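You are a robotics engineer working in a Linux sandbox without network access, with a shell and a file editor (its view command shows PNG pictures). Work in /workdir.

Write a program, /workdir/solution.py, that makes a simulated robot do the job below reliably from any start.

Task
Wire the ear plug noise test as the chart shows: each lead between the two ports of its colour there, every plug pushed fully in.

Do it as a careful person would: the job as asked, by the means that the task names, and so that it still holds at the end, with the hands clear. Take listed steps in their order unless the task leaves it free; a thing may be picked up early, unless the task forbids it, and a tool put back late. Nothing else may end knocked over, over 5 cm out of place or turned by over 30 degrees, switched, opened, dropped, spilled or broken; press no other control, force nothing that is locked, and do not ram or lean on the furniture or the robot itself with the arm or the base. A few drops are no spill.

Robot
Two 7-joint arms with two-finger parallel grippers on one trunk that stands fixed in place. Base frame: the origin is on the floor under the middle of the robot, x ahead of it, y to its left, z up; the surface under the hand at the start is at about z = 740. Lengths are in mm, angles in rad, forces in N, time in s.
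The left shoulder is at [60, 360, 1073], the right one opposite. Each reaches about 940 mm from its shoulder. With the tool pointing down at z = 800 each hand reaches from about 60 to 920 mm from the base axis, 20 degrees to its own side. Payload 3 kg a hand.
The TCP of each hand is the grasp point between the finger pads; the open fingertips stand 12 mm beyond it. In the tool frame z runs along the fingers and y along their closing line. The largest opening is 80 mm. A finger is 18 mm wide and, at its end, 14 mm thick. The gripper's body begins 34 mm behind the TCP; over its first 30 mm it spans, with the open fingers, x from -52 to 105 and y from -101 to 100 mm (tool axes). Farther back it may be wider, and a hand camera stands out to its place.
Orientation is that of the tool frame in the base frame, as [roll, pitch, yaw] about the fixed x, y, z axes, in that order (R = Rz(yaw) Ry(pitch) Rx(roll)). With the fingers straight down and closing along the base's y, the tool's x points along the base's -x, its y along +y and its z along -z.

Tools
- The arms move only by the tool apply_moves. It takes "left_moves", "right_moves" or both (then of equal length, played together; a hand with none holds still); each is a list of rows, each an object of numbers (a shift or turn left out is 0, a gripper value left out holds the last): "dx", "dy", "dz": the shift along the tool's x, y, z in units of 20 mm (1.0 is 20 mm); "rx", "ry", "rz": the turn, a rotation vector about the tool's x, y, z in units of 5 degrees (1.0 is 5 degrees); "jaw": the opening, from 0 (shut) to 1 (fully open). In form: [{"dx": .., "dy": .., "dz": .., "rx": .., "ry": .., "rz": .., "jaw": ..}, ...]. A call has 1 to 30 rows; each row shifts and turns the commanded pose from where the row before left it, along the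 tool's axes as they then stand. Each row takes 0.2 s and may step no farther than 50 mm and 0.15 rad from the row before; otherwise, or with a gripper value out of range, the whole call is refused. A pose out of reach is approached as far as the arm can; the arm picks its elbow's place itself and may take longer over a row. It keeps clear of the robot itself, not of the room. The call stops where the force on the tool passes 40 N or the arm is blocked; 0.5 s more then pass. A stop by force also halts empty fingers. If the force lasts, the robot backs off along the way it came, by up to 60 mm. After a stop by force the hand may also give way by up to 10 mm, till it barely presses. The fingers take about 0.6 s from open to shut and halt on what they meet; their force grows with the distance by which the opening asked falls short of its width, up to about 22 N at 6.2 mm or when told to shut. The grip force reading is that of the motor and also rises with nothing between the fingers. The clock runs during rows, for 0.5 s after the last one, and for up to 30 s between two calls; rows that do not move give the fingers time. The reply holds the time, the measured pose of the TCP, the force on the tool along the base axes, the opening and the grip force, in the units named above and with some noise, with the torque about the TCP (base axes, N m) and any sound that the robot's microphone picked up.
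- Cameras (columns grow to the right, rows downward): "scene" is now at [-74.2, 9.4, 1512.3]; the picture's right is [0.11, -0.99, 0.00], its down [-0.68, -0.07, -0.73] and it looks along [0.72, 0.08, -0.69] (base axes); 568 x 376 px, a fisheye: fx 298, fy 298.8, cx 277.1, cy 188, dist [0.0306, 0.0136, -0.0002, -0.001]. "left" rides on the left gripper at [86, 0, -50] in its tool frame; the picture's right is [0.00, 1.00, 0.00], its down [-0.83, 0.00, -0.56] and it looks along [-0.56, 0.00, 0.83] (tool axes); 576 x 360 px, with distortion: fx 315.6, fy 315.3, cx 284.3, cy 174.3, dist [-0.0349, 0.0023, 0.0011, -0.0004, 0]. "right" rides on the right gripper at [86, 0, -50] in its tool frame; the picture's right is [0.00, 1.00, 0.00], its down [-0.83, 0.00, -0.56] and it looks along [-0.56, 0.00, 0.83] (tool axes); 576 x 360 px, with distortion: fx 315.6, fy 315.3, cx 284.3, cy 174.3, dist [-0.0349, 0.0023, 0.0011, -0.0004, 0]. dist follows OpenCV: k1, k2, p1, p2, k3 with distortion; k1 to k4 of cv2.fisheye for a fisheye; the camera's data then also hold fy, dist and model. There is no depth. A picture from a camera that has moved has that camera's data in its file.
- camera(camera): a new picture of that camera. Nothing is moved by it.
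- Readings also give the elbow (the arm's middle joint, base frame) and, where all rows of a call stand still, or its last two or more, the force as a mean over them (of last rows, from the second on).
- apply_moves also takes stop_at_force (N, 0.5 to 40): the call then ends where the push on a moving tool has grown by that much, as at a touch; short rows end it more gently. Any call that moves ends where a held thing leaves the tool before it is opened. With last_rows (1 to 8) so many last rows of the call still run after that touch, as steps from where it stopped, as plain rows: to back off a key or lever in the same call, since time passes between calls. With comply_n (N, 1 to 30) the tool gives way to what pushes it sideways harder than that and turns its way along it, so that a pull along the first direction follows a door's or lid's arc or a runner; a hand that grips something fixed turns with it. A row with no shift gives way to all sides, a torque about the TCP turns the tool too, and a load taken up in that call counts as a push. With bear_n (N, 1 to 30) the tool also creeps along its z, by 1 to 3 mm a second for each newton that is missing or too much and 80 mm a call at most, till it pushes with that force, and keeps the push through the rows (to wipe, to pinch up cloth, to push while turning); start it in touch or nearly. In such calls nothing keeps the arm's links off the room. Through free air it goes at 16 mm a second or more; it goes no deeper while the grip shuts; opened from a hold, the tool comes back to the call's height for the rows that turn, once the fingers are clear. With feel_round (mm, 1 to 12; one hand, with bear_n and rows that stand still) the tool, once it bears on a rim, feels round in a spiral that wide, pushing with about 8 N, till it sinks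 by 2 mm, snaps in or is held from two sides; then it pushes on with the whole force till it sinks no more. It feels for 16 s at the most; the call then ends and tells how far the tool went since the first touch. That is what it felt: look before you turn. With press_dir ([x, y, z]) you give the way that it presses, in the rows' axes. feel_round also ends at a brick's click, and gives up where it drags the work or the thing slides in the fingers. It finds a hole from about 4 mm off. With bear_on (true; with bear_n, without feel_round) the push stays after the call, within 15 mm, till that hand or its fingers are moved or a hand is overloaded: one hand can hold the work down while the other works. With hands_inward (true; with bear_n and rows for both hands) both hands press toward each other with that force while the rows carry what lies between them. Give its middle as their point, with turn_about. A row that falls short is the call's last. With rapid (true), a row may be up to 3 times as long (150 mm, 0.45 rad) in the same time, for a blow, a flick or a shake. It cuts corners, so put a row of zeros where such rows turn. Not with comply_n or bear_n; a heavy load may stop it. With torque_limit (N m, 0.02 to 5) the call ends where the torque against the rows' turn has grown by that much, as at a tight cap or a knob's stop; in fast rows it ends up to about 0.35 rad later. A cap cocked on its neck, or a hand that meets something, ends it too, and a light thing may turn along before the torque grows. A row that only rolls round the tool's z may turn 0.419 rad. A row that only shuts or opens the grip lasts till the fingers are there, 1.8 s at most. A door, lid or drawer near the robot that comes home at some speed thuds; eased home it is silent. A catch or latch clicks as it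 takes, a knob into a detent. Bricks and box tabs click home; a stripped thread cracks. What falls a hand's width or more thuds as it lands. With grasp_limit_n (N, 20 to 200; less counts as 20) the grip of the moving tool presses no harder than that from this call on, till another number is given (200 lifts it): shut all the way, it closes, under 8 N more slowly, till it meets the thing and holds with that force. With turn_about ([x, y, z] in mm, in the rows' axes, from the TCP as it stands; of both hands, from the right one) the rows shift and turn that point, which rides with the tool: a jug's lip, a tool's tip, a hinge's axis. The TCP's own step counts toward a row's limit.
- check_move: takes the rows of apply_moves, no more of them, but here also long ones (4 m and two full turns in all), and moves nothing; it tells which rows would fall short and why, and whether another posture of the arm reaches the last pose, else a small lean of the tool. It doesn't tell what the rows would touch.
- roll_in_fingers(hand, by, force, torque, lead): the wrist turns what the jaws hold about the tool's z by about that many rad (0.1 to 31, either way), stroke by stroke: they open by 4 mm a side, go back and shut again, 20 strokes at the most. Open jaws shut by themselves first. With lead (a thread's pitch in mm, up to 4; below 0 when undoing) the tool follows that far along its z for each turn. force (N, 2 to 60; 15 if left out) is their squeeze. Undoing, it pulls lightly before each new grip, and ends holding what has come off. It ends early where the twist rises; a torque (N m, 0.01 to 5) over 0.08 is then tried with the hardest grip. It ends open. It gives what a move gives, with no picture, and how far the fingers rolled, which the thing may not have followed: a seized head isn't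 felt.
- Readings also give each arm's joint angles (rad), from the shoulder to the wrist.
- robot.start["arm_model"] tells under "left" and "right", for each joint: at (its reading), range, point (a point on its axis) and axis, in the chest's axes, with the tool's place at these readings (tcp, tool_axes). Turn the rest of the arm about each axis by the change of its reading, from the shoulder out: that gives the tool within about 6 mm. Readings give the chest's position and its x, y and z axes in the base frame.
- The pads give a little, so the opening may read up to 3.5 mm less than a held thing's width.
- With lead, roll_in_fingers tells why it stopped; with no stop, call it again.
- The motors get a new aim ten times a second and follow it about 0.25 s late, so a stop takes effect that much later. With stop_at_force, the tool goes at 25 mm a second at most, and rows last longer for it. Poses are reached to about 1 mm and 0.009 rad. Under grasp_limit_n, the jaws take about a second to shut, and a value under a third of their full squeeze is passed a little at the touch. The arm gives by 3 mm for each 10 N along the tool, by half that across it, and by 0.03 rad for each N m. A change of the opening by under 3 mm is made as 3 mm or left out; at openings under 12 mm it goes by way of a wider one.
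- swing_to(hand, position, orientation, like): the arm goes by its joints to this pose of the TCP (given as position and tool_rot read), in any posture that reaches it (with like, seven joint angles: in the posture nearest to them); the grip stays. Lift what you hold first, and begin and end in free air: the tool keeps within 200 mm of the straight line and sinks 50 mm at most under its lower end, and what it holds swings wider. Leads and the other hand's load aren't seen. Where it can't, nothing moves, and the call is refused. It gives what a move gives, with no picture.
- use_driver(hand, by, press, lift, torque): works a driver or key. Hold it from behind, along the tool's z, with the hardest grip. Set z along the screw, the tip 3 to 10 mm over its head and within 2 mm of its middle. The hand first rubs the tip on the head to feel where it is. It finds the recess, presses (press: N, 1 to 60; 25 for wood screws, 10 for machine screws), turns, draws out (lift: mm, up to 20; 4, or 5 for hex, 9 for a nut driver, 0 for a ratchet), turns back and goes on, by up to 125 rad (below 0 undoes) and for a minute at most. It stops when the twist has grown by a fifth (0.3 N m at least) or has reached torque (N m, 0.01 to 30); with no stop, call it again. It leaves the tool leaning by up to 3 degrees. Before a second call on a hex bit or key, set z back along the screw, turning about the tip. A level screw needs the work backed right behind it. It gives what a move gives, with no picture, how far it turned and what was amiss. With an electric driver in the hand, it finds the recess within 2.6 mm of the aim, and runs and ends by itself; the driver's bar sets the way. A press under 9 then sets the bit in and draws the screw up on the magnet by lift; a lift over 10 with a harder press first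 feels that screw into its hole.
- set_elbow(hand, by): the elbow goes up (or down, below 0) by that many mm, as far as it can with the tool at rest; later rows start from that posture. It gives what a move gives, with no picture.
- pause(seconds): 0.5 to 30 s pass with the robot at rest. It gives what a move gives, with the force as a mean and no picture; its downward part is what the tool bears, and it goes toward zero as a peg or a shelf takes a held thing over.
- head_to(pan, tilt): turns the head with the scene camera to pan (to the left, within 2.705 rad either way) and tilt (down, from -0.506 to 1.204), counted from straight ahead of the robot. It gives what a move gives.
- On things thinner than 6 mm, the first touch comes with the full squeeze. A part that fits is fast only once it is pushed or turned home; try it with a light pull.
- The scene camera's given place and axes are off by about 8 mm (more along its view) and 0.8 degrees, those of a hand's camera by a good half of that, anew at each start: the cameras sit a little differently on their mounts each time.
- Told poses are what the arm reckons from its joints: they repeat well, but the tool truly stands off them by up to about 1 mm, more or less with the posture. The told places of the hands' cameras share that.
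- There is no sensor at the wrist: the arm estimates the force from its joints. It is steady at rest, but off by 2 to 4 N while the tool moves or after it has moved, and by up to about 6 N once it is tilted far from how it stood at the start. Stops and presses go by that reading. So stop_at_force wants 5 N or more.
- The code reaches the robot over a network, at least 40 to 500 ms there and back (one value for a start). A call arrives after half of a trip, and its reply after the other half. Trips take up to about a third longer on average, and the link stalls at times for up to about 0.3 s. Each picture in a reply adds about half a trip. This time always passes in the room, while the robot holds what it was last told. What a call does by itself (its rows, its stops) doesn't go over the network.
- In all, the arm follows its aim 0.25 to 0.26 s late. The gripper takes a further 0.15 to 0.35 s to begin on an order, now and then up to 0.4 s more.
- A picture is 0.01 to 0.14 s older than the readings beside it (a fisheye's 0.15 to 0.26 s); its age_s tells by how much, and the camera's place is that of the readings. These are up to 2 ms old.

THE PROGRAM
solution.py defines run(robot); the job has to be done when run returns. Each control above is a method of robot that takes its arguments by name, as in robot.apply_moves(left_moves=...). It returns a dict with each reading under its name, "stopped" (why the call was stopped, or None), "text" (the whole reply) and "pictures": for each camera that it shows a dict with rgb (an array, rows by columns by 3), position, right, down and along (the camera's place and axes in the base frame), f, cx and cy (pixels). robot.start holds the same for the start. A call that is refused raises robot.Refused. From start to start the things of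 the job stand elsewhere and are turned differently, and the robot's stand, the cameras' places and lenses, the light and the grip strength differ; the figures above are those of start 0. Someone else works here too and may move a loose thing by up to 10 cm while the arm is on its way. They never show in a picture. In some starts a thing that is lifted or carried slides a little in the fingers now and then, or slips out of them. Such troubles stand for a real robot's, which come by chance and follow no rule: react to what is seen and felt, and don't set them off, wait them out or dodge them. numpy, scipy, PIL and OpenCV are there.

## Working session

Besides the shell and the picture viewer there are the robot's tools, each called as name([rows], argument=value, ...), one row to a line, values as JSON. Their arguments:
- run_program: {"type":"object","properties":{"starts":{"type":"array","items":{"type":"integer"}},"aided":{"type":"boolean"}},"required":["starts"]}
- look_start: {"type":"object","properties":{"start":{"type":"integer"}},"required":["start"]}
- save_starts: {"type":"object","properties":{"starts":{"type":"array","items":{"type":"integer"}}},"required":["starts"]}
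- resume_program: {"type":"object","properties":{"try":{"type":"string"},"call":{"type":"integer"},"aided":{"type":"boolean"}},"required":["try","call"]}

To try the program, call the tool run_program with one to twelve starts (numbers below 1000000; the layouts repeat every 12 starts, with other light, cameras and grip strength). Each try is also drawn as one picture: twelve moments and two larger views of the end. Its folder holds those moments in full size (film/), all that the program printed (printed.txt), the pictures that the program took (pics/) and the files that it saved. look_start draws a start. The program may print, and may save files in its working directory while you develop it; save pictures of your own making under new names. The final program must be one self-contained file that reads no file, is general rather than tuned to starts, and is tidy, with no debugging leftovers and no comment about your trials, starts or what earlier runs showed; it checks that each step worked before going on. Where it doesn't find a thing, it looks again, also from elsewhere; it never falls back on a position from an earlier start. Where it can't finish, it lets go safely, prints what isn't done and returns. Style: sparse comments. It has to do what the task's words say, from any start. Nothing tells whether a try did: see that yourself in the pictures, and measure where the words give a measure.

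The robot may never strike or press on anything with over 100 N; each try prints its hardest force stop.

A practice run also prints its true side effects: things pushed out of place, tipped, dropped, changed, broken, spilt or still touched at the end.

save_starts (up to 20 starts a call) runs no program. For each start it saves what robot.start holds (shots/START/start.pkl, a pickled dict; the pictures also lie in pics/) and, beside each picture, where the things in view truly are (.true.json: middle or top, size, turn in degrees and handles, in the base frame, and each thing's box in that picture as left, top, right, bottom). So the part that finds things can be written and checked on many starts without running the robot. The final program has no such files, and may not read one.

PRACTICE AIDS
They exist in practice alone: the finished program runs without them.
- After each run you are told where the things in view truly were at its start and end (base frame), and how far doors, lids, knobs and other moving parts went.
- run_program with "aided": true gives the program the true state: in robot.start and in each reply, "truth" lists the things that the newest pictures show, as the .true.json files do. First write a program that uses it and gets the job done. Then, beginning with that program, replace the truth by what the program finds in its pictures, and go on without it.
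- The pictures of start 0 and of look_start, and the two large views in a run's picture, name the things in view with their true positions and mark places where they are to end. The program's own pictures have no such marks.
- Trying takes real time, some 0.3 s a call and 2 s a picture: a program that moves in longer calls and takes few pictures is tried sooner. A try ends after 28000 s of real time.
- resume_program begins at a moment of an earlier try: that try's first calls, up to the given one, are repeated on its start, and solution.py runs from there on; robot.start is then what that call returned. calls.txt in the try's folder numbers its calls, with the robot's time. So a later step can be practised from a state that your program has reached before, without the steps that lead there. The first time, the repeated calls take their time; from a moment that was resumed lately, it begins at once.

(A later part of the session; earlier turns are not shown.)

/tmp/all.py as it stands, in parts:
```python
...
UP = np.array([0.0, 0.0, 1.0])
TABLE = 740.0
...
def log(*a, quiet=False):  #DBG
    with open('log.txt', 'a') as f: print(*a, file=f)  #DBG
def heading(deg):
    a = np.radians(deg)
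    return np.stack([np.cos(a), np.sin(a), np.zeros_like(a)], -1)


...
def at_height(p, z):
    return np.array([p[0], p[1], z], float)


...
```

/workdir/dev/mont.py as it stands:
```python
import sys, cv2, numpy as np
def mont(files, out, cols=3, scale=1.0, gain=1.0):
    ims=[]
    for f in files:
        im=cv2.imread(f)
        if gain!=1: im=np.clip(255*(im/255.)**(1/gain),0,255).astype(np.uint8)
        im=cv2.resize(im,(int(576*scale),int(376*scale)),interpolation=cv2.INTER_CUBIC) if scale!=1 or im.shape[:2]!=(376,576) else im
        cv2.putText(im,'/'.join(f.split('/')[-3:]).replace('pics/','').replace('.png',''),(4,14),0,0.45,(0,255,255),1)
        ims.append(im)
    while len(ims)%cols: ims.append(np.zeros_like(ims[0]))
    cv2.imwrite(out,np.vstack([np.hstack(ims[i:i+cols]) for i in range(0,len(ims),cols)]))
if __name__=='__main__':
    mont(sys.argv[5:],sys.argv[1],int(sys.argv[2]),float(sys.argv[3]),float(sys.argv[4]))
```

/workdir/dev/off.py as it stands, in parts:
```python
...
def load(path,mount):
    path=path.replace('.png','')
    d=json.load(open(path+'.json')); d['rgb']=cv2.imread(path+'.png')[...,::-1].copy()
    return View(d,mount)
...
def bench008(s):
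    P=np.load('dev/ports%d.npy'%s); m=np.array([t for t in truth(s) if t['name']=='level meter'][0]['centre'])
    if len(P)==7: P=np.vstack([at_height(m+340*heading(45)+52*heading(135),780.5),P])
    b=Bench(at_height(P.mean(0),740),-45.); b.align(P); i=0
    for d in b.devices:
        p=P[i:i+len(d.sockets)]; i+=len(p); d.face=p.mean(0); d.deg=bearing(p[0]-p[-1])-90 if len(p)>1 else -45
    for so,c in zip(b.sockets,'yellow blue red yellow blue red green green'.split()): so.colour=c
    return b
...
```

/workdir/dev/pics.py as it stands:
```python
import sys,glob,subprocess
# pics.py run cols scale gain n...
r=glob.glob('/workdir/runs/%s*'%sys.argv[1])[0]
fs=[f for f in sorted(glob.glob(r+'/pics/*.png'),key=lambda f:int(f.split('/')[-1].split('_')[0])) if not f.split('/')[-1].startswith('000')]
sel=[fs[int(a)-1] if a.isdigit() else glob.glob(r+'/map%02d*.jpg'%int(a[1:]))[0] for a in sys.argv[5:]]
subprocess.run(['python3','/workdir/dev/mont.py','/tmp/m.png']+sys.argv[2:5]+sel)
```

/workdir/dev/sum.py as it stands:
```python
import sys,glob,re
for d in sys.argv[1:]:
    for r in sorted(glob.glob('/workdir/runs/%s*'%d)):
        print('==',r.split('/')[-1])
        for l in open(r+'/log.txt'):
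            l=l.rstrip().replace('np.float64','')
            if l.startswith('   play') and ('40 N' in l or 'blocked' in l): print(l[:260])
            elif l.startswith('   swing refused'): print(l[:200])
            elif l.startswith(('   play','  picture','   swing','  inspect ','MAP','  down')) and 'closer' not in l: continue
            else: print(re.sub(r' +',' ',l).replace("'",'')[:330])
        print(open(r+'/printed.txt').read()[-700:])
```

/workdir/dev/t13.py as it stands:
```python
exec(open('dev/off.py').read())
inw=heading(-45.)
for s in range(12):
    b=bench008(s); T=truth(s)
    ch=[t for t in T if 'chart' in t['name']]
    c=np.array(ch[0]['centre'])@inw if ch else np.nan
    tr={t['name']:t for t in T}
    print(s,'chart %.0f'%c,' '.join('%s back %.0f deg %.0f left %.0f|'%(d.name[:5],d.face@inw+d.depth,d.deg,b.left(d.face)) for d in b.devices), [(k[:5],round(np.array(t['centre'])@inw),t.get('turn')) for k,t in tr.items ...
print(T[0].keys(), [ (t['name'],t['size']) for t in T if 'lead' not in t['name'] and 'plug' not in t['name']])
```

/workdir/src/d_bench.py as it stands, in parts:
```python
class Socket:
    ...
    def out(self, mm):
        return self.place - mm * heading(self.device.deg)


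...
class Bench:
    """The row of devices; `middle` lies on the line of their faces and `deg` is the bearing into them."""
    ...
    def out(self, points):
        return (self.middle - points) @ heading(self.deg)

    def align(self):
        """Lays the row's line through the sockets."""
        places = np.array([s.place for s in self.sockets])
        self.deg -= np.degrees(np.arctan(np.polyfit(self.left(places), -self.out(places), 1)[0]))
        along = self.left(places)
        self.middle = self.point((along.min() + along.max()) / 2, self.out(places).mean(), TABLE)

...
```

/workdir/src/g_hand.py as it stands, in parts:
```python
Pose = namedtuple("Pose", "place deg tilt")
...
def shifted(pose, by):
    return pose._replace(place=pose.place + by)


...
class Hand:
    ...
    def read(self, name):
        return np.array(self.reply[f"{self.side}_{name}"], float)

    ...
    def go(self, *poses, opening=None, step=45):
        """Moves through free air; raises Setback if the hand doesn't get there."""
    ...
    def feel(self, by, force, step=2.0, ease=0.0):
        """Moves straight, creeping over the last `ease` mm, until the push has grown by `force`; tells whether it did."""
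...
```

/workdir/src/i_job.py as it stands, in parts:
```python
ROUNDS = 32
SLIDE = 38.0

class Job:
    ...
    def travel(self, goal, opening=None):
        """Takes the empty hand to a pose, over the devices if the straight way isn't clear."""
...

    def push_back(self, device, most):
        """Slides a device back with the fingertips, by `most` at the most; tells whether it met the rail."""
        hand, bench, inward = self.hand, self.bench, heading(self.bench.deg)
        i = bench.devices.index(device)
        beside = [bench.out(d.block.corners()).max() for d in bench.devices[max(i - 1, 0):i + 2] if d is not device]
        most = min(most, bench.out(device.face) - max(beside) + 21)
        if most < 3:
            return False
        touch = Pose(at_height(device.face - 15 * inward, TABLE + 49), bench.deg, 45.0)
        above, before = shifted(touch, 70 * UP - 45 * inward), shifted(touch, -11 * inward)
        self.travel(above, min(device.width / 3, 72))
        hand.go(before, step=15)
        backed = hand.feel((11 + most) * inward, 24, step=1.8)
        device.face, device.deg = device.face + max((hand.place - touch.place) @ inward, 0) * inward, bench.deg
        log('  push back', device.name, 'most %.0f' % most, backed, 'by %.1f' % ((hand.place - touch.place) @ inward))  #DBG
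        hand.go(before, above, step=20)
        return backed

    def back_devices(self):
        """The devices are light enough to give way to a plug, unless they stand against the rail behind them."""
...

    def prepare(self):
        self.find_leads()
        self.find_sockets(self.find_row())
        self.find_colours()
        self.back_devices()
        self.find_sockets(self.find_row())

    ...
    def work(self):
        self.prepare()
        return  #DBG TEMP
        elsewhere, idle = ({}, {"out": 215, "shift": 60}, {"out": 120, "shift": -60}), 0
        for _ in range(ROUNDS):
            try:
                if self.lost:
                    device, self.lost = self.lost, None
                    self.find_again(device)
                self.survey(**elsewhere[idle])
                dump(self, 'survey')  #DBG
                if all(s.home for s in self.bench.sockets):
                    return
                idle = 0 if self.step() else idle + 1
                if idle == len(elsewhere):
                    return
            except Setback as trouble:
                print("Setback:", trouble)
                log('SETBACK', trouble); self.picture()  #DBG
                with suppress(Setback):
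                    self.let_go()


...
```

```bash
cd /workdir && python3 dev/sum.py 017 | cut -c1-160 | grep -v "^Not done\|^$\|^sockets"; grep -h -B2 "push back" runs/017_start16/log.txt | sed 's/ q \[[^]]*\]//' | cut -c1-200 | grep -v "^--" | head -30
```

```text
== 017_start0
 level meter [601.3 42.9 780.5] -45.0
 speaker [852. 281.8 780.5] -45.6
 test ears [753.5 180.9 780.6] -44.9
 battery pack [475.7 -74.4 780.5] -47.6
 push back speaker most 25 True by 1.8
 push back battery pack most 18 True by 5.9
 push back level meter most 23 True by -0.4
 push back test ears most 17 True by -0.3
 level meter [602.1 42.4 780.5] -45.0
 speaker [852.9 279.6 780.6] -44.8
 test ears [754.3 181.3 780.6] -45.4
 battery pack [477.2 -82.7 780.5] -44.8
== 017_start1
 level meter [637.2 79.3 780.4] -44.8
 speaker [882.3 317.4 780.3] -45.8
 test ears [761.7 224.4 780.3] -44.6
 battery pack [492. -39.5 780.6] -48.8
 push back test ears most 36 False by 24.8
 push back battery pack most 36 True by 18.9
 push back level meter most 23 True by 0.4
 push back speaker most 28 True by 5.6
 push back test ears most 13 True by 0.1
 level meter [637.2 78. 780.4] -45.0
 speaker [882.4 309.2 780.1] -45.2
 test ears [779. 206.1 780.4] -45.0
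 battery pack [500.7 -58.4 780.7] -44.7
== 017_start16
 level meter [658.2 56.6 780.5] -50.8
 speaker [893.1 291.7 780.5] -45.0
 test ears [807.4 184.7 780.5] -44.2
 battery pack [539.2 -88.2 780.5] -43.5
 push back speaker most 35 False by 29.9
 push back level meter most 34 True by 2.0
 push back test ears most 9 False by 4.7
 push back test ears most 4 False by 0.1
 push back speaker most 8 False by -0.1
 level meter [661.1 52.3 780.5] -48.9
 speaker [913.3 271.2 780.6] -44.6
 test ears [812. 183.5 780.5] -45.1
 battery pack [540.2 -87.5 780.3] -44.6
== 017_start18
 level meter [671.9 44.4 780.5] -45.0
 speaker [904.7 303.4 780.4] -47.7
 test ears [824.1 181.9 780.5] -44.9
 battery pack [541.1 -86.4 780.5] -43.7
 push back speaker most 38 False by 29.8
 push back battery pack most 22 True by 1.4
 push back level meter most 20 True by 1.2
 push back test ears most 10 True by 0.8
 push back speaker most 8 False by 0.2
 level meter [673.7 44. 780.5] -45.0
 speaker [925.6 281.8 780.5] -44.9
 test ears [825.8 181.6 780.5] -45.1
 battery pack [543.4 -87. 780.3] -44.9
   play 6 {} [874.8 310.2 788.6] F [-0.7  0.2  0.2] op 30.1  
   play 26 {'stop_at_force': 24} [905.4 282.9 788.7] F [-15.4  15.5   2. ] op 30.1  
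  push back speaker most 35 False by 29.9
   play 6 {} [640.3  74.6 788.3] F [-2.9  0.5  0.7] op 71.4  
   play 26 {'stop_at_force': 24} [649.2  65.9 789. ] F [-0.2 -0.1 -0.3] op 71.4  stopped in row 11 (left hand): TOUCH; the commanded pose now lies on the row's line, as far along as the tool got
  push back level meter most 34 True by 2.0
   play 6 {} [789.5 201.8 789. ] F [-1.8 -0.9  0.1] op 43.4  
   play 11 {'stop_at_force': 24} [801.5 193.4 788.4] F [-10.2   9.    0.8] op 43.4  
  push back test ears most 9 False by 4.7
   play 6 {} [792.1 200.9 789.4] F [-1.5  1.6  2. ] op 43.4  
   play 9 {'stop_at_force': 24} [801.1 192.8 788.3] F [-6.5  7.8  1.2] op 43.4  
  push back test ears most 4 False by 0.1
   play 6 {} [895.8 290.3 790.1] F [-2.7  1.8  1. ] op 29.4  
   play 11 {'stop_at_force': 24} [906.9 284.5 789.6] F [-14.   11.3   1.8] op 29.4  
  push back speaker most 8 False by -0.1
```

View /workdir/runs/017_start16/film.png

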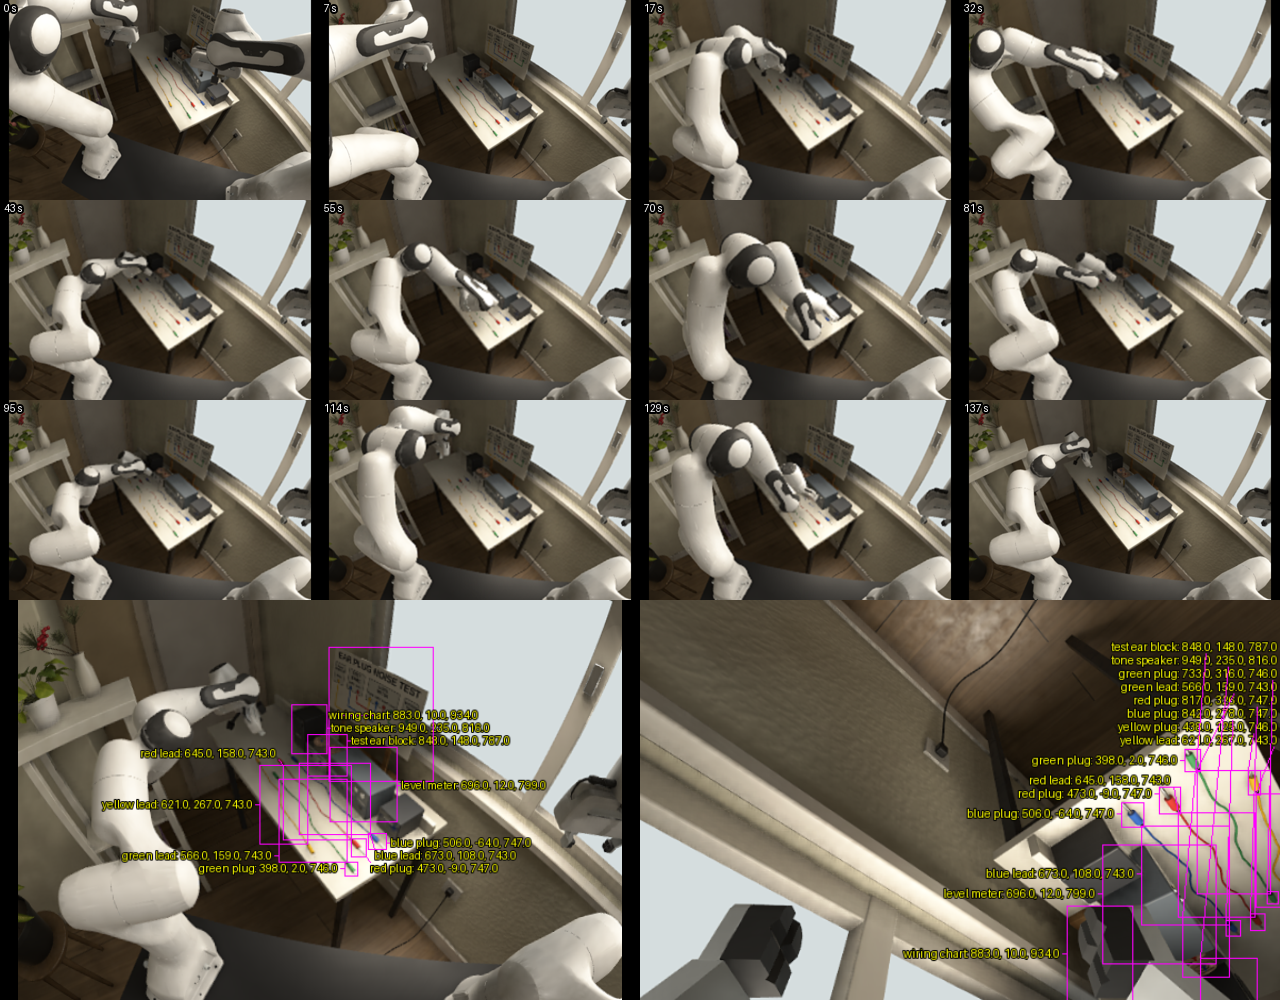

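```bash
cd /workdir && python3 dev/t13.py 2>&1 | tail -14 | cut -c1-220
```

```text
Traceback (most recent call last):
  File "/workdir/dev/t13.py", line 4, in <module>
    b=bench008(s); T=truth(s)
  File "<string>", line 38, in bench008
TypeError: Bench.align() takes 1 positional argument but 2 were given
```

```bash
cd /workdir && python3 - <<'EOF'
s=open('dev/off.py').read()
s=s.replace("b=Bench(at_height(P.mean(0),740),-45.); b.align(P); i=0","b=Bench(at_height(P.mean(0),740),-45.); i=0").replace("    for so,c in zip(b.sockets,'yellow blue","    b.align()\n    for so,c in zip(b.sockets,'yellow blue")
open('dev/off.py','w').write(s)
EOF
python3 dev/t13.py 2>&1 | tail -14 | cut -c1-220
```

```text
0 chart 569 speak back 503 deg -45 left 259| test  back 505 deg -45 left 118| level back 502 deg -45 left -87| batte back 498 deg -45 left -259| [('batte', 443, None), ('level', 447, None)]
1 chart 566 speak back 500 deg -45 left 264| test  back 479 deg -44 left 113| level back 502 deg -45 left -77| batte back 486 deg -45 left -264| [('batte', 431, None), ('level', 448, None)]
2 chart 613 speak back 534 deg -45 left 209| test  back 542 deg -41 left 161| level back 545 deg -50 left -68| batte back 544 deg -45 left -209| [('batte', 479, None), ('level', 486, None)]
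3 chart 612 speak back 545 deg -45 left 260| test  back 545 deg -49 left 124| level back 542 deg -51 left -73| batte back 554 deg -45 left -260| [('level', 487, None), ('batte', 499, None)]
4 chart nan speak back 527 deg -45 left 260| test  back 542 deg -44 left 123| level back 535 deg -51 left -73| batte back 556 deg -45 left -260| [('batte', 499, None), ('level', 479, None)]
5 chart 565 speak back 499 deg -45 left 270| test  back 489 deg -49 left 126| level back 501 deg -45 left -77| batte back 491 deg -45 left -270| [('batte', 436, None), ('level', 448, None)]
6 chart nan speak back 522 deg -45 left 266| test  back 552 deg -45 left 124| level back 551 deg -45 left -81| batte back 553 deg -45 left -266| [('batte', 499, None), ('level', 498, None)]
7 chart 663 speak back 573 deg -45 left 267| test  back 584 deg -38 left 115| level back 603 deg -45 left -81| batte back 587 deg -45 left -267| [('batte', 530, None), ('level', 547, None)]
8 chart 663 speak back 601 deg -45 left 261| test  back 589 deg -46 left 120| level back 602 deg -45 left -73| batte back 599 deg -45 left -261| [('batte', 544, None), ('level', 547, None)]
9 chart 559 speak back 483 deg -45 left 264| test  back 503 deg -45 left 128| level back 478 deg -47 left -79| batte back 477 deg -45 left -264| [('batte', 421, None), ('level', 424, None)]
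10 chart 612 speak back 524 deg -45 left 263| test  back 525 deg -47 left 127| level back 530 deg -39 left -83| batte back 549 deg -45 left -263| [('batte', 494, None), ('level', 476, None)]
11 chart 665 speak back 603 deg -45 left 269| test  back 582 deg -49 left 127| level back 585 deg -39 left -82| batte back 580 deg -45 left -269| [('batte', 524, None), ('level', 530, None)]
dict_keys(['name', 'centre', 'size', 'yaw', 'tilt', 'foot_top_z']) [('battery pack', [90.0, 110.0, 88.0]), ('level meter', [220.0, 113.0, 118.0]), ('wiring chart', [420.0, 70.0, 389.0]), ('test ear block', [130.0, 100.0,
```

```bash
cd /workdir && python3 - <<'EOF'
import re
s=open('src/i_job.py').read()
a=s.index('    def push_back(self'); b=s.index('    def prepare(self)')
s=s[:a]+'''    def back_up(self, device):
        """Slides a device against the rail behind the row, so that it can't give way to a plug.

        The fingertips push by turns at its outermost sockets until neither yields."""
        hand, bench, inward = self.hand, self.bench, heading(self.bench.deg)
        ends = sorted({device.sockets[0], device.sockets[-1]}, key=lambda s: -bench.out(s.place))
        touches = [Pose(at_height(s.place - 15 * inward, TABLE + 49), bench.deg, 45.0) for s in ends]
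        depths, firm, away = np.zeros(len(ends)), 0, 70 * UP - 45 * inward
        self.travel(shifted(touches[0], away), 22)
        for stroke in range(10):
            i, back = stroke % len(ends), depths.min() - 11
            start = shifted(touches[i], back * inward)
            hand.go(shifted(start, 12 * UP), start, step=30)
            hand.feel((min(depths[i] + 20, MOST_SLIDE) - back) * inward, 24, step=1.8)
            depth = (hand.place - touches[i].place) @ inward
            log('  push back', ends[i].name, 'by %.1f' % depth, bool(hand.reply['stopped']))  #DBG
            firm, depths[i] = (firm + 1) * (depth < depths[i] + 2), depth
            hand.go(shifted(start, 12 * UP), step=20)
            if firm == len(ends):
                break
        hand.go(shifted(hand.pose, away))

'''+s[b:]
s=s.replace('''        self.back_devices()
''','''        for device in sorted(self.bench.devices, key=lambda d: -d.height):
            with suppress(Setback):
                self.back_up(device)
''').replace('SLIDE = 38.0','MOST_SLIDE = 42.0').replace("        return  #DBG TEMP\n","")
open('src/i_job.py','w').write(s)
EOF
python3 dev/build.py
```

```text
1450 lines
```

run_program(starts=[22,28,30,21])

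```text
start 22: the program crashed; ended at 287 s after 167 calls; force stops 0; side effects: none; picture: runs/018_start22/film.png
truly, at the start (base frame, mm): yellow lead middle [678.0, 253.0, 743.0]; yellow plug middle [871.0, 381.0, 746.0], turned -55.0 degrees; yellow plug middle [485.0, 124.0, 746.0], turned 119.0 degrees; blue lead middle [655.0, 104.0, 743.0]; blue plug middle [812.0, 285.0, 747.0], turned 139.0 degrees; blue plug middle [499.0, -79.0, 747.0], turned -40.0 degrees; red lead middle [599.0, 118.0, 743.0]; red plug middle [772.0, 284.0, 747.0], turned 129.0 degrees; red plug middle [438.0, -60.0, 747.0], turned -42.0 degrees; green lead middle [543.0, 181.0, 743.0]; green plug middle [720.0, 327.0, 746.0], turned -50.0 degrees; green plug middle [365.0, 35.0, 746.0], turned 129.0 degrees; wiring chart middle [808.0, -58.0, 934.0], turned -135.0 degrees; battery pack middle [548.0, -151.0, 784.0], turned -135.0 degrees; level meter middle [665.0, -8.0, 799.0], turned -130.0 degrees
truly, at the end (base frame, mm): yellow lead middle [675.0, 256.0, 743.0]; yellow plug middle [871.0, 381.0, 746.0], turned -52.0 degrees; yellow plug middle [485.0, 123.0, 746.0], turned 19.0 degrees; blue lead middle [572.0, 96.0, 748.0]; blue plug middle [628.0, 174.0, 747.0], turned -136.0 degrees; blue plug middle [500.0, -65.0, 748.0], turned 114.0 degrees; red lead middle [608.0, 112.0, 743.0]; red plug middle [756.0, 297.0, 748.0], turned 150.0 degrees; red plug middle [439.0, -57.0, 748.0], turned -39.0 degrees; green lead middle [542.0, 181.0, 743.0]; green plug middle [720.0, 326.0, 746.0], turned -36.0 degrees; green plug middle [365.0, 35.0, 746.0], turned 120.0 degrees; level meter middle [672.0, -14.0, 799.0], turned -135.0 degrees; battery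 pack middle [552.0, -155.0, 784.0], turned -135.0 degrees; wiring chart middle [808.0, -58.0, 934.0], turned -135.0 degrees
Traceback (most recent call last):
  File "solution.py", line 1435, in run
    job.work()
    ~~~~~~~~^^
  File "solution.py", line 1422, in work
    idle = 0 if self.step() else idle + 1
                ~~~~~~~~~^^
  File "solution.py", line 1388, in step
    choice = None if proud else self.choose()
                                ~~~~~~~~~~~^^
  File "solution.py", line 1154, in choose
    step, socket, mate = self.plan(plug), self.socket_for(plug), table.mate(plug)
                         ~~~~~~~~~^^^^^^
  File "solution.py", line 1148, in plan
    return plan_fetch(self.table, plug, self.tried, self.limits) or pose
           ~~~~~~~~~~^^^^^^^^^^^^^^^^^^^^^^^^^^^^^^^^^^^^^^^^^^^
  File "solution.py", line 915, in plan_fetch
    lay, cost = plan_lay(table, plug, pinch.overhang, forward, min(pinch.pose.tilt, 8), limits)
                ~~~~~~~~^^^^^^^^^^^^^^^^^^^^^^^^^^^^^^^^^^^^^^^^^^^^^^^^^^^^^^^^^^^^^^^^^^^^^^^
  File "solution.py", line 896, in plan_lay
    cost[keep] += (4 * crowding(others, (-6, 9), kind.radius + 18, 12) + 2 * crowding(others, (9, GRIP_BACK), 5, 8)
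                       ~~~~~~~~^^^^^^^^^^^^^^^^^^^^^^^^^^^^^^^^^^^^^^^
  File "solution.py", line 890, in crowding
    return np.clip(1 - table.at(image, patch(spots[keep], degs[keep], ahead, half)).min(1) / wanted, 0, 1)
                       ~~~~~~~~^^^^^^^^^^^^^^^^^^^^^^^^^^^^^^^^^^^^^^^^^^^^^^^^^^^^
  File "solution.py", line 481, in at
    return lookup(image, self.cell(points))
  File "solution.py", line 149, in lookup
    out = cv2.remap(image, padded.reshape(-1, 1024, 2), None, cv2.INTER_LINEAR, borderMode=cv2.BORDER_REPLICATE)
cv2.error: OpenCV(4.12.0) /io/opencv/modules/imgproc/src/imgwarp.cpp:1703: error: (-215:Assertion failed) !_map1.empty() in function 'remap'

start 28: the program ran to its end; ended at 45 s after 47 calls; force stops 0; side effects: none; picture: runs/018_start28/film.png
truly, at the start (base frame, mm): yellow lead middle [621.0, 267.0, 743.0]; yellow plug middle [804.0, 410.0, 746.0], turned -49.0 degrees; yellow plug middle [438.0, 125.0, 746.0], turned 123.0 degrees; blue lead middle [673.0, 108.0, 743.0]; blue plug middle [842.0, 278.0, 747.0], turned 135.0 degrees; blue plug middle [506.0, -64.0, 747.0], turned -44.0 degrees; red lead middle [645.0, 158.0, 743.0]; red plug middle [817.0, 326.0, 747.0], turned 132.0 degrees; red plug middle [473.0, -9.0, 747.0], turned -42.0 degrees; green lead middle [566.0, 159.0, 743.0]; green plug middle [733.0, 316.0, 746.0], turned -46.0 degrees; green plug middle [398.0, 2.0, 746.0], turned 133.0 degrees; battery pack middle [579.0, -127.0, 784.0], turned -135.0 degrees; level meter middle [693.0, 16.0, 799.0], turned -141.0 degrees
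truly, at the end (base frame, mm): blue lead middle [673.0, 108.0, 743.0]; blue plug middle [842.0, 278.0, 747.0], turned 135.0 degrees; blue plug middle [506.0, -64.0, 747.0], turned -44.0 degrees; red lead middle [645.0, 158.0, 743.0]; red plug middle [817.0, 326.0, 747.0], turned 132.0 degrees; red plug middle [473.0, -9.0, 747.0], turned -42.0 degrees; green lead middle [566.0, 159.0, 743.0]; green plug middle [733.0, 316.0, 746.0], turned -46.0 degrees; green plug middle [398.0, 2.0, 746.0], turned 133.0 degrees; battery pack middle [579.0, -127.0, 784.0], turned -135.0 degrees; level meter middle [693.0, 16.0, 799.0], turned -141.0 degrees
Gave up: not all sockets were found
Not done: no plug is seated in speaker INPUT, test ears LEFT, test ears RIGHT, level meter TONE, level meter LEFT, level meter RIGHT, level meter POWER, battery pack POWER

start 30: the program crashed; ended at 468 s after 235 calls; force stops 0; side effects: none; picture: runs/018_start30/film.png
truly, at the start (base frame, mm): yellow lead middle [681.0, 269.0, 743.0]; yellow plug middle [832.0, 445.0, 746.0], turned -42.0 degrees; yellow plug middle [533.0, 91.0, 746.0], turned 135.0 degrees; blue lead middle [684.0, 117.0, 743.0]; blue plug middle [850.0, 290.0, 747.0], turned 126.0 degrees; blue plug middle [518.0, -56.0, 748.0], turned -34.0 degrees; red lead middle [658.0, 167.0, 743.0]; red plug middle [834.0, 329.0, 747.0], turned 130.0 degrees; red plug middle [482.0, 4.0, 747.0], turned -37.0 degrees; green lead middle [615.0, 154.0, 747.0]; green plug middle [642.0, 99.0, 746.0], turned -55.0 degrees; green plug middle [467.0, 33.0, 746.0], turned -40.0 degrees; battery pack middle [579.0, -127.0, 784.0], turned -135.0 degrees; level meter middle [709.0, 5.0, 799.0], turned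 -135.0 degrees
truly, at the end (base frame, mm): yellow lead middle [680.0, 269.0, 743.0]; yellow plug middle [532.0, 90.0, 746.0], turned 140.0 degrees; blue lead middle [565.0, 188.0, 747.0]; blue plug middle [703.0, 206.0, 748.0], turned -131.0 degrees; blue plug middle [560.0, -13.0, 748.0], turned -180.0 degrees; red lead middle [658.0, 166.0, 743.0]; red plug middle [834.0, 329.0, 748.0], turned 127.0 degrees; red plug middle [482.0, 4.0, 748.0], turned 95.0 degrees; green lead middle [470.0, -12.0, 765.0]; green plug middle [530.0, -78.0, 780.0], turned 46.0 degrees; green plug middle [606.0, -2.0, 780.0], turned 45.0 degrees; battery pack middle [580.0, -127.0, 784.0], turned -135.0 degrees; level meter middle [710.0, 5.0, 799.0], turned -135.0 degrees; wiring chart middle [844.0, -23.0, 934.0], turned -135.0 degrees
Traceback (most recent call last):
  File "solution.py", line 1435, in run
    job.work()
    ~~~~~~~~^^
  File "solution.py", line 1422, in work
    idle = 0 if self.step() else idle + 1
                ~~~~~~~~~^^
  File "solution.py", line 1388, in step
    choice = None if proud else self.choose()
                                ~~~~~~~~~~~^^
  File "solution.py", line 1154, in choose
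    step, socket, mate = self.plan(plug), self.socket_for(plug), table.mate(plug)
                         ~~~~~~~~~^^^^^^
  File "solution.py", line 1148, in plan
    return plan_fetch(self.table, plug, self.tried, self.limits) or pose
           ~~~~~~~~~~^^^^^^^^^^^^^^^^^^^^^^^^^^^^^^^^^^^^^^^^^^^
  File "solution.py", line 915, in plan_fetch
    lay, cost = plan_lay(table, plug, pinch.overhang, forward, min(pinch.pose.tilt, 8), limits)
                ~~~~~~~~^^^^^^^^^^^^^^^^^^^^^^^^^^^^^^^^^^^^^^^^^^^^^^^^^^^^^^^^^^^^^^^^^^^^^^^
  File "solution.py", line 896, in plan_lay
    cost[keep] += (4 * crowding(others, (-6, 9), kind.radius + 18, 12) + 2 * crowding(others, (9, GRIP_BACK), 5, 8)
                       ~~~~~~~~^^^^^^^^^^^^^^^^^^^^^^^^^^^^^^^^^^^^^^^
  File "solution.py", line 890, in crowding
    return np.clip(1 - table.at(image, patch(spots[keep], degs[keep], ahead, half)).min(1) / wanted, 0, 1)
                       ~~~~~~~~^^^^^^^^^^^^^^^^^^^^^^^^^^^^^^^^^^^^^^^^^^^^^^^^^^^^
  File "solution.py", line 481, in at
    return lookup(image, self.cell(points))
  File "solution.py", line 149, in lookup
    out = cv2.remap(image, padded.reshape(-1, 1024, 2), None, cv2.INTER_LINEAR, borderMode=cv2.BORDER_REPLICATE)
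cv2.error: OpenCV(4.12.0) /io/opencv/modules/imgproc/src/imgwarp.cpp:1703: error: (-215:Assertion failed) !_map1.empty() in function 'remap'

start 21: the simulator could not run this start; take another
```

```bash
cd /workdir; python3 dev/sum.py 018 2>&1 | grep -v "ring off\|^  File\|^    \|^Trace" | cut -c1-250 | head -130
```

```text
== 018_start22
sockets [4, 6, 6, 6, 5, 5, 4] mount [-2.28424, 6.61566, -1.11217, -0.01146, 0.00624, -0.00099]
sockets [3, 8, 10, 11, 11, 9, 9, 8] mount [-2.09798, 6.82111, -1.44527, -0.01008, 0.00666, -0.00052]
 level meter [623.5 26.5 780.2] -39.3
 speaker [875.9 258. 780.5] -31.9
 test ears [773.7 172.9 780.5] -46.6
 battery pack [ 509. -112.7 779.9] -44.4
 push back speaker INPUT by 11.9 True
 push back speaker INPUT by 17.6 True
 push back speaker INPUT by 17.6 True
 push back level meter TONE by 16.4 False
 push back test ears RIGHT by 14.1 False
 push back test ears LEFT by 14.8 False
 push back test ears RIGHT by 28.0 False
 push back test ears LEFT by 28.7 False
 push back test ears RIGHT by 30.8 True
 push back test ears LEFT by 28.9 True
 push back test ears RIGHT by 30.5 True
 push back battery pack POWER by 5.2 True
 push back battery pack POWER by 5.3 True
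sockets [3, 4, 4, 4, 6, 6, 3, 3] mount [1.21613, 6.73813, -0.61004, -0.01399, 0.00232, -0.00223]
 level meter [635.6 24. 780.6] -44.6
 speaker [903.5 257.5 780.1] -45.7
 test ears [796.3 151.2 780.4] -45.6
 battery pack [ 515.1 -116.2 780.8] -43.7
options [(red, 182, 106, 41, (7.7, Pinch)), (red, -277, 78, -132, (7.9, Pinch)), (yellow, 329, 111, 34, (12.0, Pose)), (yellow, -125, 180, -147, (14.0, Pinch)), (green, -276, 197, -140, (12.4, Pinch)), (green, 182, 173, 39, (12.8, Pose)), (blue, -243
 lay blue at (11, 123, -3)
 pinch 159.0 72.0 deg 284 tilt 16 open 57 over 28 fwd False cost 5.2
options [(red, 179, 124, 61, (13.3, Pinch)), (red, -274, 80, -133, (13.5, Pinch)), (yellow, 329, 111, 31, (19.7, Pinch)), (yellow, -125, 181, -146, (20.4, Pinch)), (green, -276, 196, -141, (18.4, Pinch)), (green, 182, 172, 40, (18.0, Pinch)), (blue, 
 lay blue at (4, 123, -7)
 pinch 49.0 145.0 deg -19 tilt 0 open 22 over -32 fwd True cost 0.7
P_BACK), 5, 8)
cv2.error: OpenCV(4.12.0) /io/opencv/modules/imgproc/src/imgwarp.cpp:1703: error: (-215:Assertion failed) !_map1.empty() in function 'remap'


== 018_start28
sockets [2, 2, 3, 2, 2, 2, 2, 2] mount [0.78852, -4.12492, 9.60528, -0.00085, -0.01709, -0.0112]
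sockets [2, 2, 3, 2, 3, 3, 2, 2] mount [0.98125, -2.66392, 8.43211, 0.00358, -0.01586, -0.01239]
sockets [2, 2, 3, 2, 3, 3, 2, 2] mount [0.9813, -2.66392, 8.43212, 0.00358, -0.01586, -0.01239]
Gave up: not all sockets were found
Not done: no plug is seated in speaker INPUT, test ears LEFT, test ears RIGHT, level meter TONE, level meter LEFT, level meter RIGHT, level meter POWER, battery pack POWER

== 018_start30
sockets [3, 3, 5, 4, 6, 6, 5, 4] mount [3.11181, -0.2604, 3.53946, -0.00503, 0.00523, -0.00458]
 level meter [671.2 42.9 780.4] -45.1
 speaker [903.4 302.4 780.5] -47.4
 test ears [823.1 180.8 780.5] -45.0
 battery pack [540.5 -87.9 780.4] -43.9
 push back speaker INPUT by 16.7 False
 push back speaker INPUT by 30.0 False
 push back speaker INPUT by 30.0 True
 push back level meter POWER by 0.5 True
 push back level meter TONE by 0.4 True
 push back test ears RIGHT by 0.5 True
 push back test ears LEFT by 0.6 True
 push back battery pack POWER by 0.3 True
sockets [3, 3, 4, 4, 6, 7, 5, 3] mount [3.65094, -0.64746, 3.70279, -0.00722, 0.00568, -0.00516]
 level meter [672.4 42.5 780.6] -45.0
 speaker [924.4 280.7 780.6] -45.8
 test ears [824.5 180.6 780.6] -45.1
 battery pack [541.9 -88.7 780.5] -43.8
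options [(red, -235, 104, -136, (14.0, Pinch)), (red, 224, 97, 42, (13.6, Pinch)), (yellow, 311, 182, 45, (18.8, Pose)), (yellow, -145, 133, -133, (21.0, Pinch)), (green, -63, 62, -142, (9.7, Pinch)), (green, -235, 135, -130, (9.8, Pinch)), (blue, -2
 lay green at (205, 136, 44)
 pinch 45.0 71.0 deg -58 tilt 8 open 25 over 92 fwd True cost 5.3
options [(red, 225, 97, 44, (7.7, Pinch)), (red, -235, 104, -136, (7.8, Pinch)), (yellow, 311, 181, 47, (12.8, Pose)), (yellow, -146, 132, -131, (14.4, Pinch)), (green, -249, 180, -153, (-1.3, Pinch)), (green, 197, 146, 45, (-0.9, Pinch)), (blue, -24
 lay green at (-220, 155, -112)
 pinch -249.0 180.0 deg -153 tilt 0 open 19 over -23 fwd True cost 0.3
options [(red, 224, 97, 43, (7.7, Pinch)), (red, -235, 104, -137, (7.8, Pinch)), (yellow, 311, 181, 45, (18.8, Pose)), (yellow, -145, 131, -131, (20.8, Pinch)), (green, 224, 137, 26, (2.3, Pose)), (green, -227, 155, -135, (-1.5, Pose)), (blue, -249, 
 grip green [468.4 59.7 754.9] -136 -> level meter POWER back 0.0
 held [-0.2 1. 0.4] 0.72
 poke 0 0 depth 2.3 side 0.1 up -0.7
 again depth 4.6 False F [-1.1 -0.8 -1.1]
 push [ 0.1 -0. -0.4] snap F [-12.2 -2.2 1. ]
options [(red, -235, 104, -137, (13.9, Pinch)), (red, 225, 97, 42, (13.7, Pinch)), (yellow, 311, 181, 46, (18.8, Pose)), (yellow, -145, 131, -131, (20.4, Pinch)), (green, 208, 138, 23, (-4.1, Pose)), (blue, -248, 36, -137), (blue, 209, 57, 48, (5.2, 
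 grip green [776.8 337. 754.9] 22 -> battery pack POWER back 0.0
 held [-2.4 0.7 -0.1] 0.67
 poke 0 0 depth 3.7 side -0.0 up -0.3
 again depth 4.4 True F [-0.4 -3.2 2.3]
 poke 0 2 depth 2.2 side 0.1 up -0.9
 again depth 4.8 False F [-1.4 -1.5 1.3]
 push [ 0.2 0.4 -1.3] snap F [-12.6 -2.4 3.1]
options [(red, 225, 97, 44, (7.6, Pinch)), (red, -234, 104, -137, (7.9, Pinch)), (yellow, 311, 181, 46, (12.8, Pose)), (yellow, -145, 131, -131, (11.8, Pose)), (blue, -249, 36, -138), (blue, 209, 57, 48, (5.2, Pinch))]
 lay blue at (64, 120, 2)
 pinch 136.0 53.0 deg -21 tilt 24 open 80 over 48 fwd True cost 5.5
P_BACK), 5, 8)
cv2.error: OpenCV(4.12.0) /io/opencv/modules/imgproc/src/imgwarp.cpp:1703: error: (-215:Assertion failed) !_map1.empty() in function 'remap'
```

```bash
cd /workdir && python3 dev/pics.py 018_start28 3 0.75 1.0 2 3 4 5 6 7 8 9 10; grep -n -A12 "push back level meter TONE" runs/018_start22/log.txt | cut -c1-330 | head -8
```

```text
62:  push back level meter TONE by 16.4 False
63-   play 2 {} [654.6 105.9 800.8] F [-1.2 -2.1  0.3] op 21.9 q [-0.1  0.8  0.3  2.1 -0.6 -0.5 -0.1]  
64-   play 7 {} [581.4  16.4 801.9] F [-0.7 -0.9 -0.4] op 21.9 q [ 0.1  0.8  0.4  2.2 -0.  -0.6 -0.4]  
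65-   play 2 {} [578.2  12.4 800.4] F [ 0.5 -2.1 -1.6] op 21.9 q [ 0.1  0.8  0.4  2.2 -0.  -0.6 -0.4]  
66-   play 2 {} [576.    9.1 799.7] F [ 1.  -1.3 -0.2] op 21.9 q [ 0.1  0.8  0.4  2.2 -0.  -0.6 -0.4]  
67-   play 1 {} [575.4   8.3 840. ] F [ 0.  -2.  -3.3] op 21.9 q [ 0.1  0.7  0.4  2.3  0.  -0.5 -0.4]  
68-   play 11 {} [709.9 193.6 859.8] F [ 0.3 -3.4  0.2] op 21.9 q [-0.6  0.9  0.8  2.1 -0.5 -0.2 -0.5]  
69-   play 4 {} [733.9 169.8 789.8] F [ 0.8 -1.8 -0.3] op 21.9 q [-0.4  1.   0.6  1.9 -0.4 -0.2 -0.5]  
```

View /tmp/m.png

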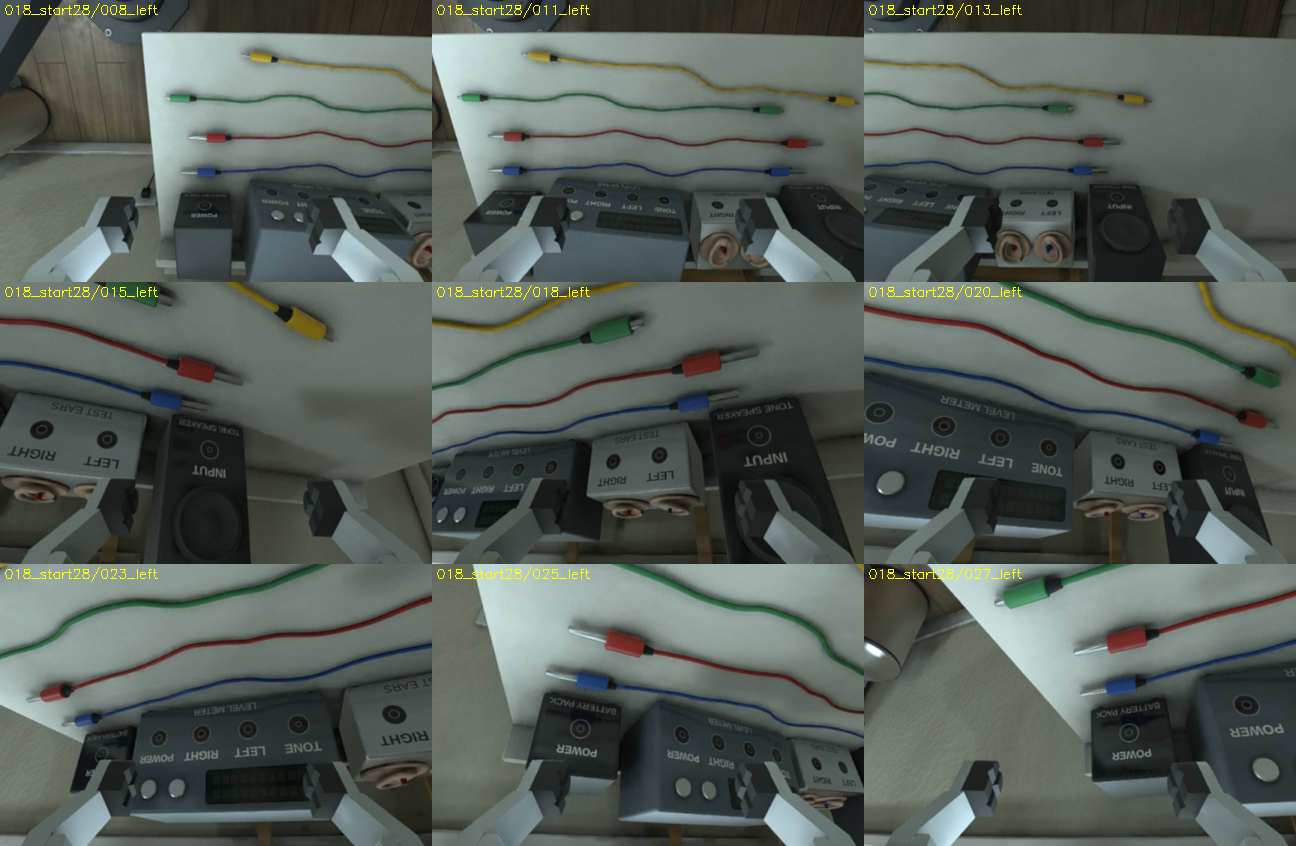

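```bash
cd /workdir && python3 - <<'EOF'
import pickle
d=pickle.load(open('shots/0/start.pkl','rb'))
am=d['arm_model']['left']
print([ (j['range']) for j in (am['joints'] if 'joints' in am else am)])
EOF
grep -h -B1 "push back" runs/017_start*/log.txt runs/018_start*/log.txt | grep -o "\[[^]]*\] F\|q \[[^]]*\]\|push back.*" | paste - - - | cut -c1-150 | awk 'NR%2==0' | head -24; sed -n 56,61p runs/018_start22/log.txt | cut -c1-200
```

```text
[468.9 -68.2 788.6] F	q [-0.5  1.4  1.2  2.2 -2.5  0.8  1.4]	push back battery pack most 18 True by 5.9
[746.4 195.2 788.4] F	q [-0.7  1.3  0.9  1.7 -1.5  0.1  0.2]	push back test ears most 17 True by -0.3
[493.8 -43.2 789.9] F	q [-0.6  1.4  1.2  2.2 -2.5  0.7  1.3]	push back battery pack most 36 True by 18.9
[879.  327.3 789.1] F	q [-0.7  1.5  1.   1.2 -0.7  0.4 -0.8]	push back speaker most 28 True by 5.6
[905.4 282.9 788.7] F	q [-0.4  1.4  0.8  1.1 -0.2  0.4 -1. ]	push back speaker most 35 False by 29.9
[801.5 193.4 788.4] F	q [-0.4  1.2  0.7  1.7 -0.2 -0.  -0.8]	push back test ears most 9 False by 4.7
[906.9 284.5 789.6] F	q [-0.5  1.5  1.   1.  -0.6  0.4 -0.8]	push back speaker most 8 False by -0.1
[530.4 -77.9 789.4] F	q [-0.4  1.3  1.1  2.  -2.4  0.6  1.4]	push back battery pack most 22 True by 1.4
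[816.3 194.2 786.5] F	q [-0.6  1.5  1.   1.5 -1.2  0.2 -0.2]	push back test ears most 10 True by 0.8
[878.3 264.8 792.7] F	q [-0.6  1.5  1.   1.2 -0.8  0.3 -0.6]	push back speaker INPUT by 11.9 True
[881.  259.5 787.9] F	q [-0.6  1.5  1.   1.2 -0.8  0.4 -0.6]	push back speaker INPUT by 17.6 True
[752.7 154.3 788.3] F	q [-0.4  1.1  0.6  1.8 -0.4 -0.2 -0.5]	push back test ears RIGHT by 14.1 False
[762.9 144.8 788.4] F	q [-0.3  1.1  0.6  1.8 -0.4 -0.2 -0.5]	push back test ears RIGHT by 28.0 False
[764.5 142.5 786. ] F	q [-0.3  1.1  0.6  1.8 -0.4 -0.1 -0.5]	push back test ears RIGHT by 30.8 True
[764.7 143.1 787.2] F	q [-0.3  1.1  0.6  1.8 -0.4 -0.1 -0.5]	push back test ears RIGHT by 30.5 True
[ 501.1 -106.9  788.4] F	q [-0.3  1.3  1.1  2.  -2.5  0.6  1.5]	push back battery pack POWER by 5.3 True
[915.9 293.8 788.5] F	q [-0.4  1.5  0.8  1.  -0.2  0.4 -1. ]	push back speaker INPUT by 30.0 False
[606.6  -1.1 787.9] F	q [ 0.1  0.9  0.5  2.1  0.1 -0.5 -0.6]	push back level meter POWER by 0.5 True
[794.1 172.4 787.4] F	q [-0.4  1.1  0.7  1.7 -0.3 -0.1 -0.7]	push back test ears RIGHT by 0.5 True
[529.1 -78.6 789. ] F	q [-0.4  1.3  1.1  2.  -2.5  0.6  1.4]	push back battery pack POWER by 0.3 True
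   play 1 {} [873.1 267.1 799.8] F [-0.2 -1.8  0.2] op 21.9 q [-0.6  1.5  1.   1.3 -0.8  0.3 -0.6]  
   play 1 {} [869.6 264.1 801. ] F [ 0.1 -0.1 -0.4] op 21.9 q [-0.6  1.5  1.   1.3 -0.8  0.3 -0.6]  
   play 2 {} [838.9 294.6 870.8] F [-0.6 -3.5  0.9] op 21.9 q [-0.8  1.3  1.   1.6 -0.8  0.3 -0.6]  
   play 6 {} [630.3 129.8 858.9] F [-0.3 -1.6 -1.8] op 21.9 q [-0.2  0.6  0.4  2.3 -0.7 -0.4 -0. ]  
   play 4 {} [654.4 105.  788.8] F [-0.2 -0.7  0.8] op 21.9 q [-0.1  0.9  0.3  2.1 -0.6 -0.5 -0.1]  
   play 18 {'stop_at_force': 24} [674.9  86.8 788. ] F [-5.6  2.3 -0.5] op 21.9 q [-0.   0.9  0.3  2.  -0.5 -0.4 -0.1]  Traceback (most recent call last):
  File "<stdin>", line 4, in <module>
TypeError: string indices must be integers, not 'str'
```

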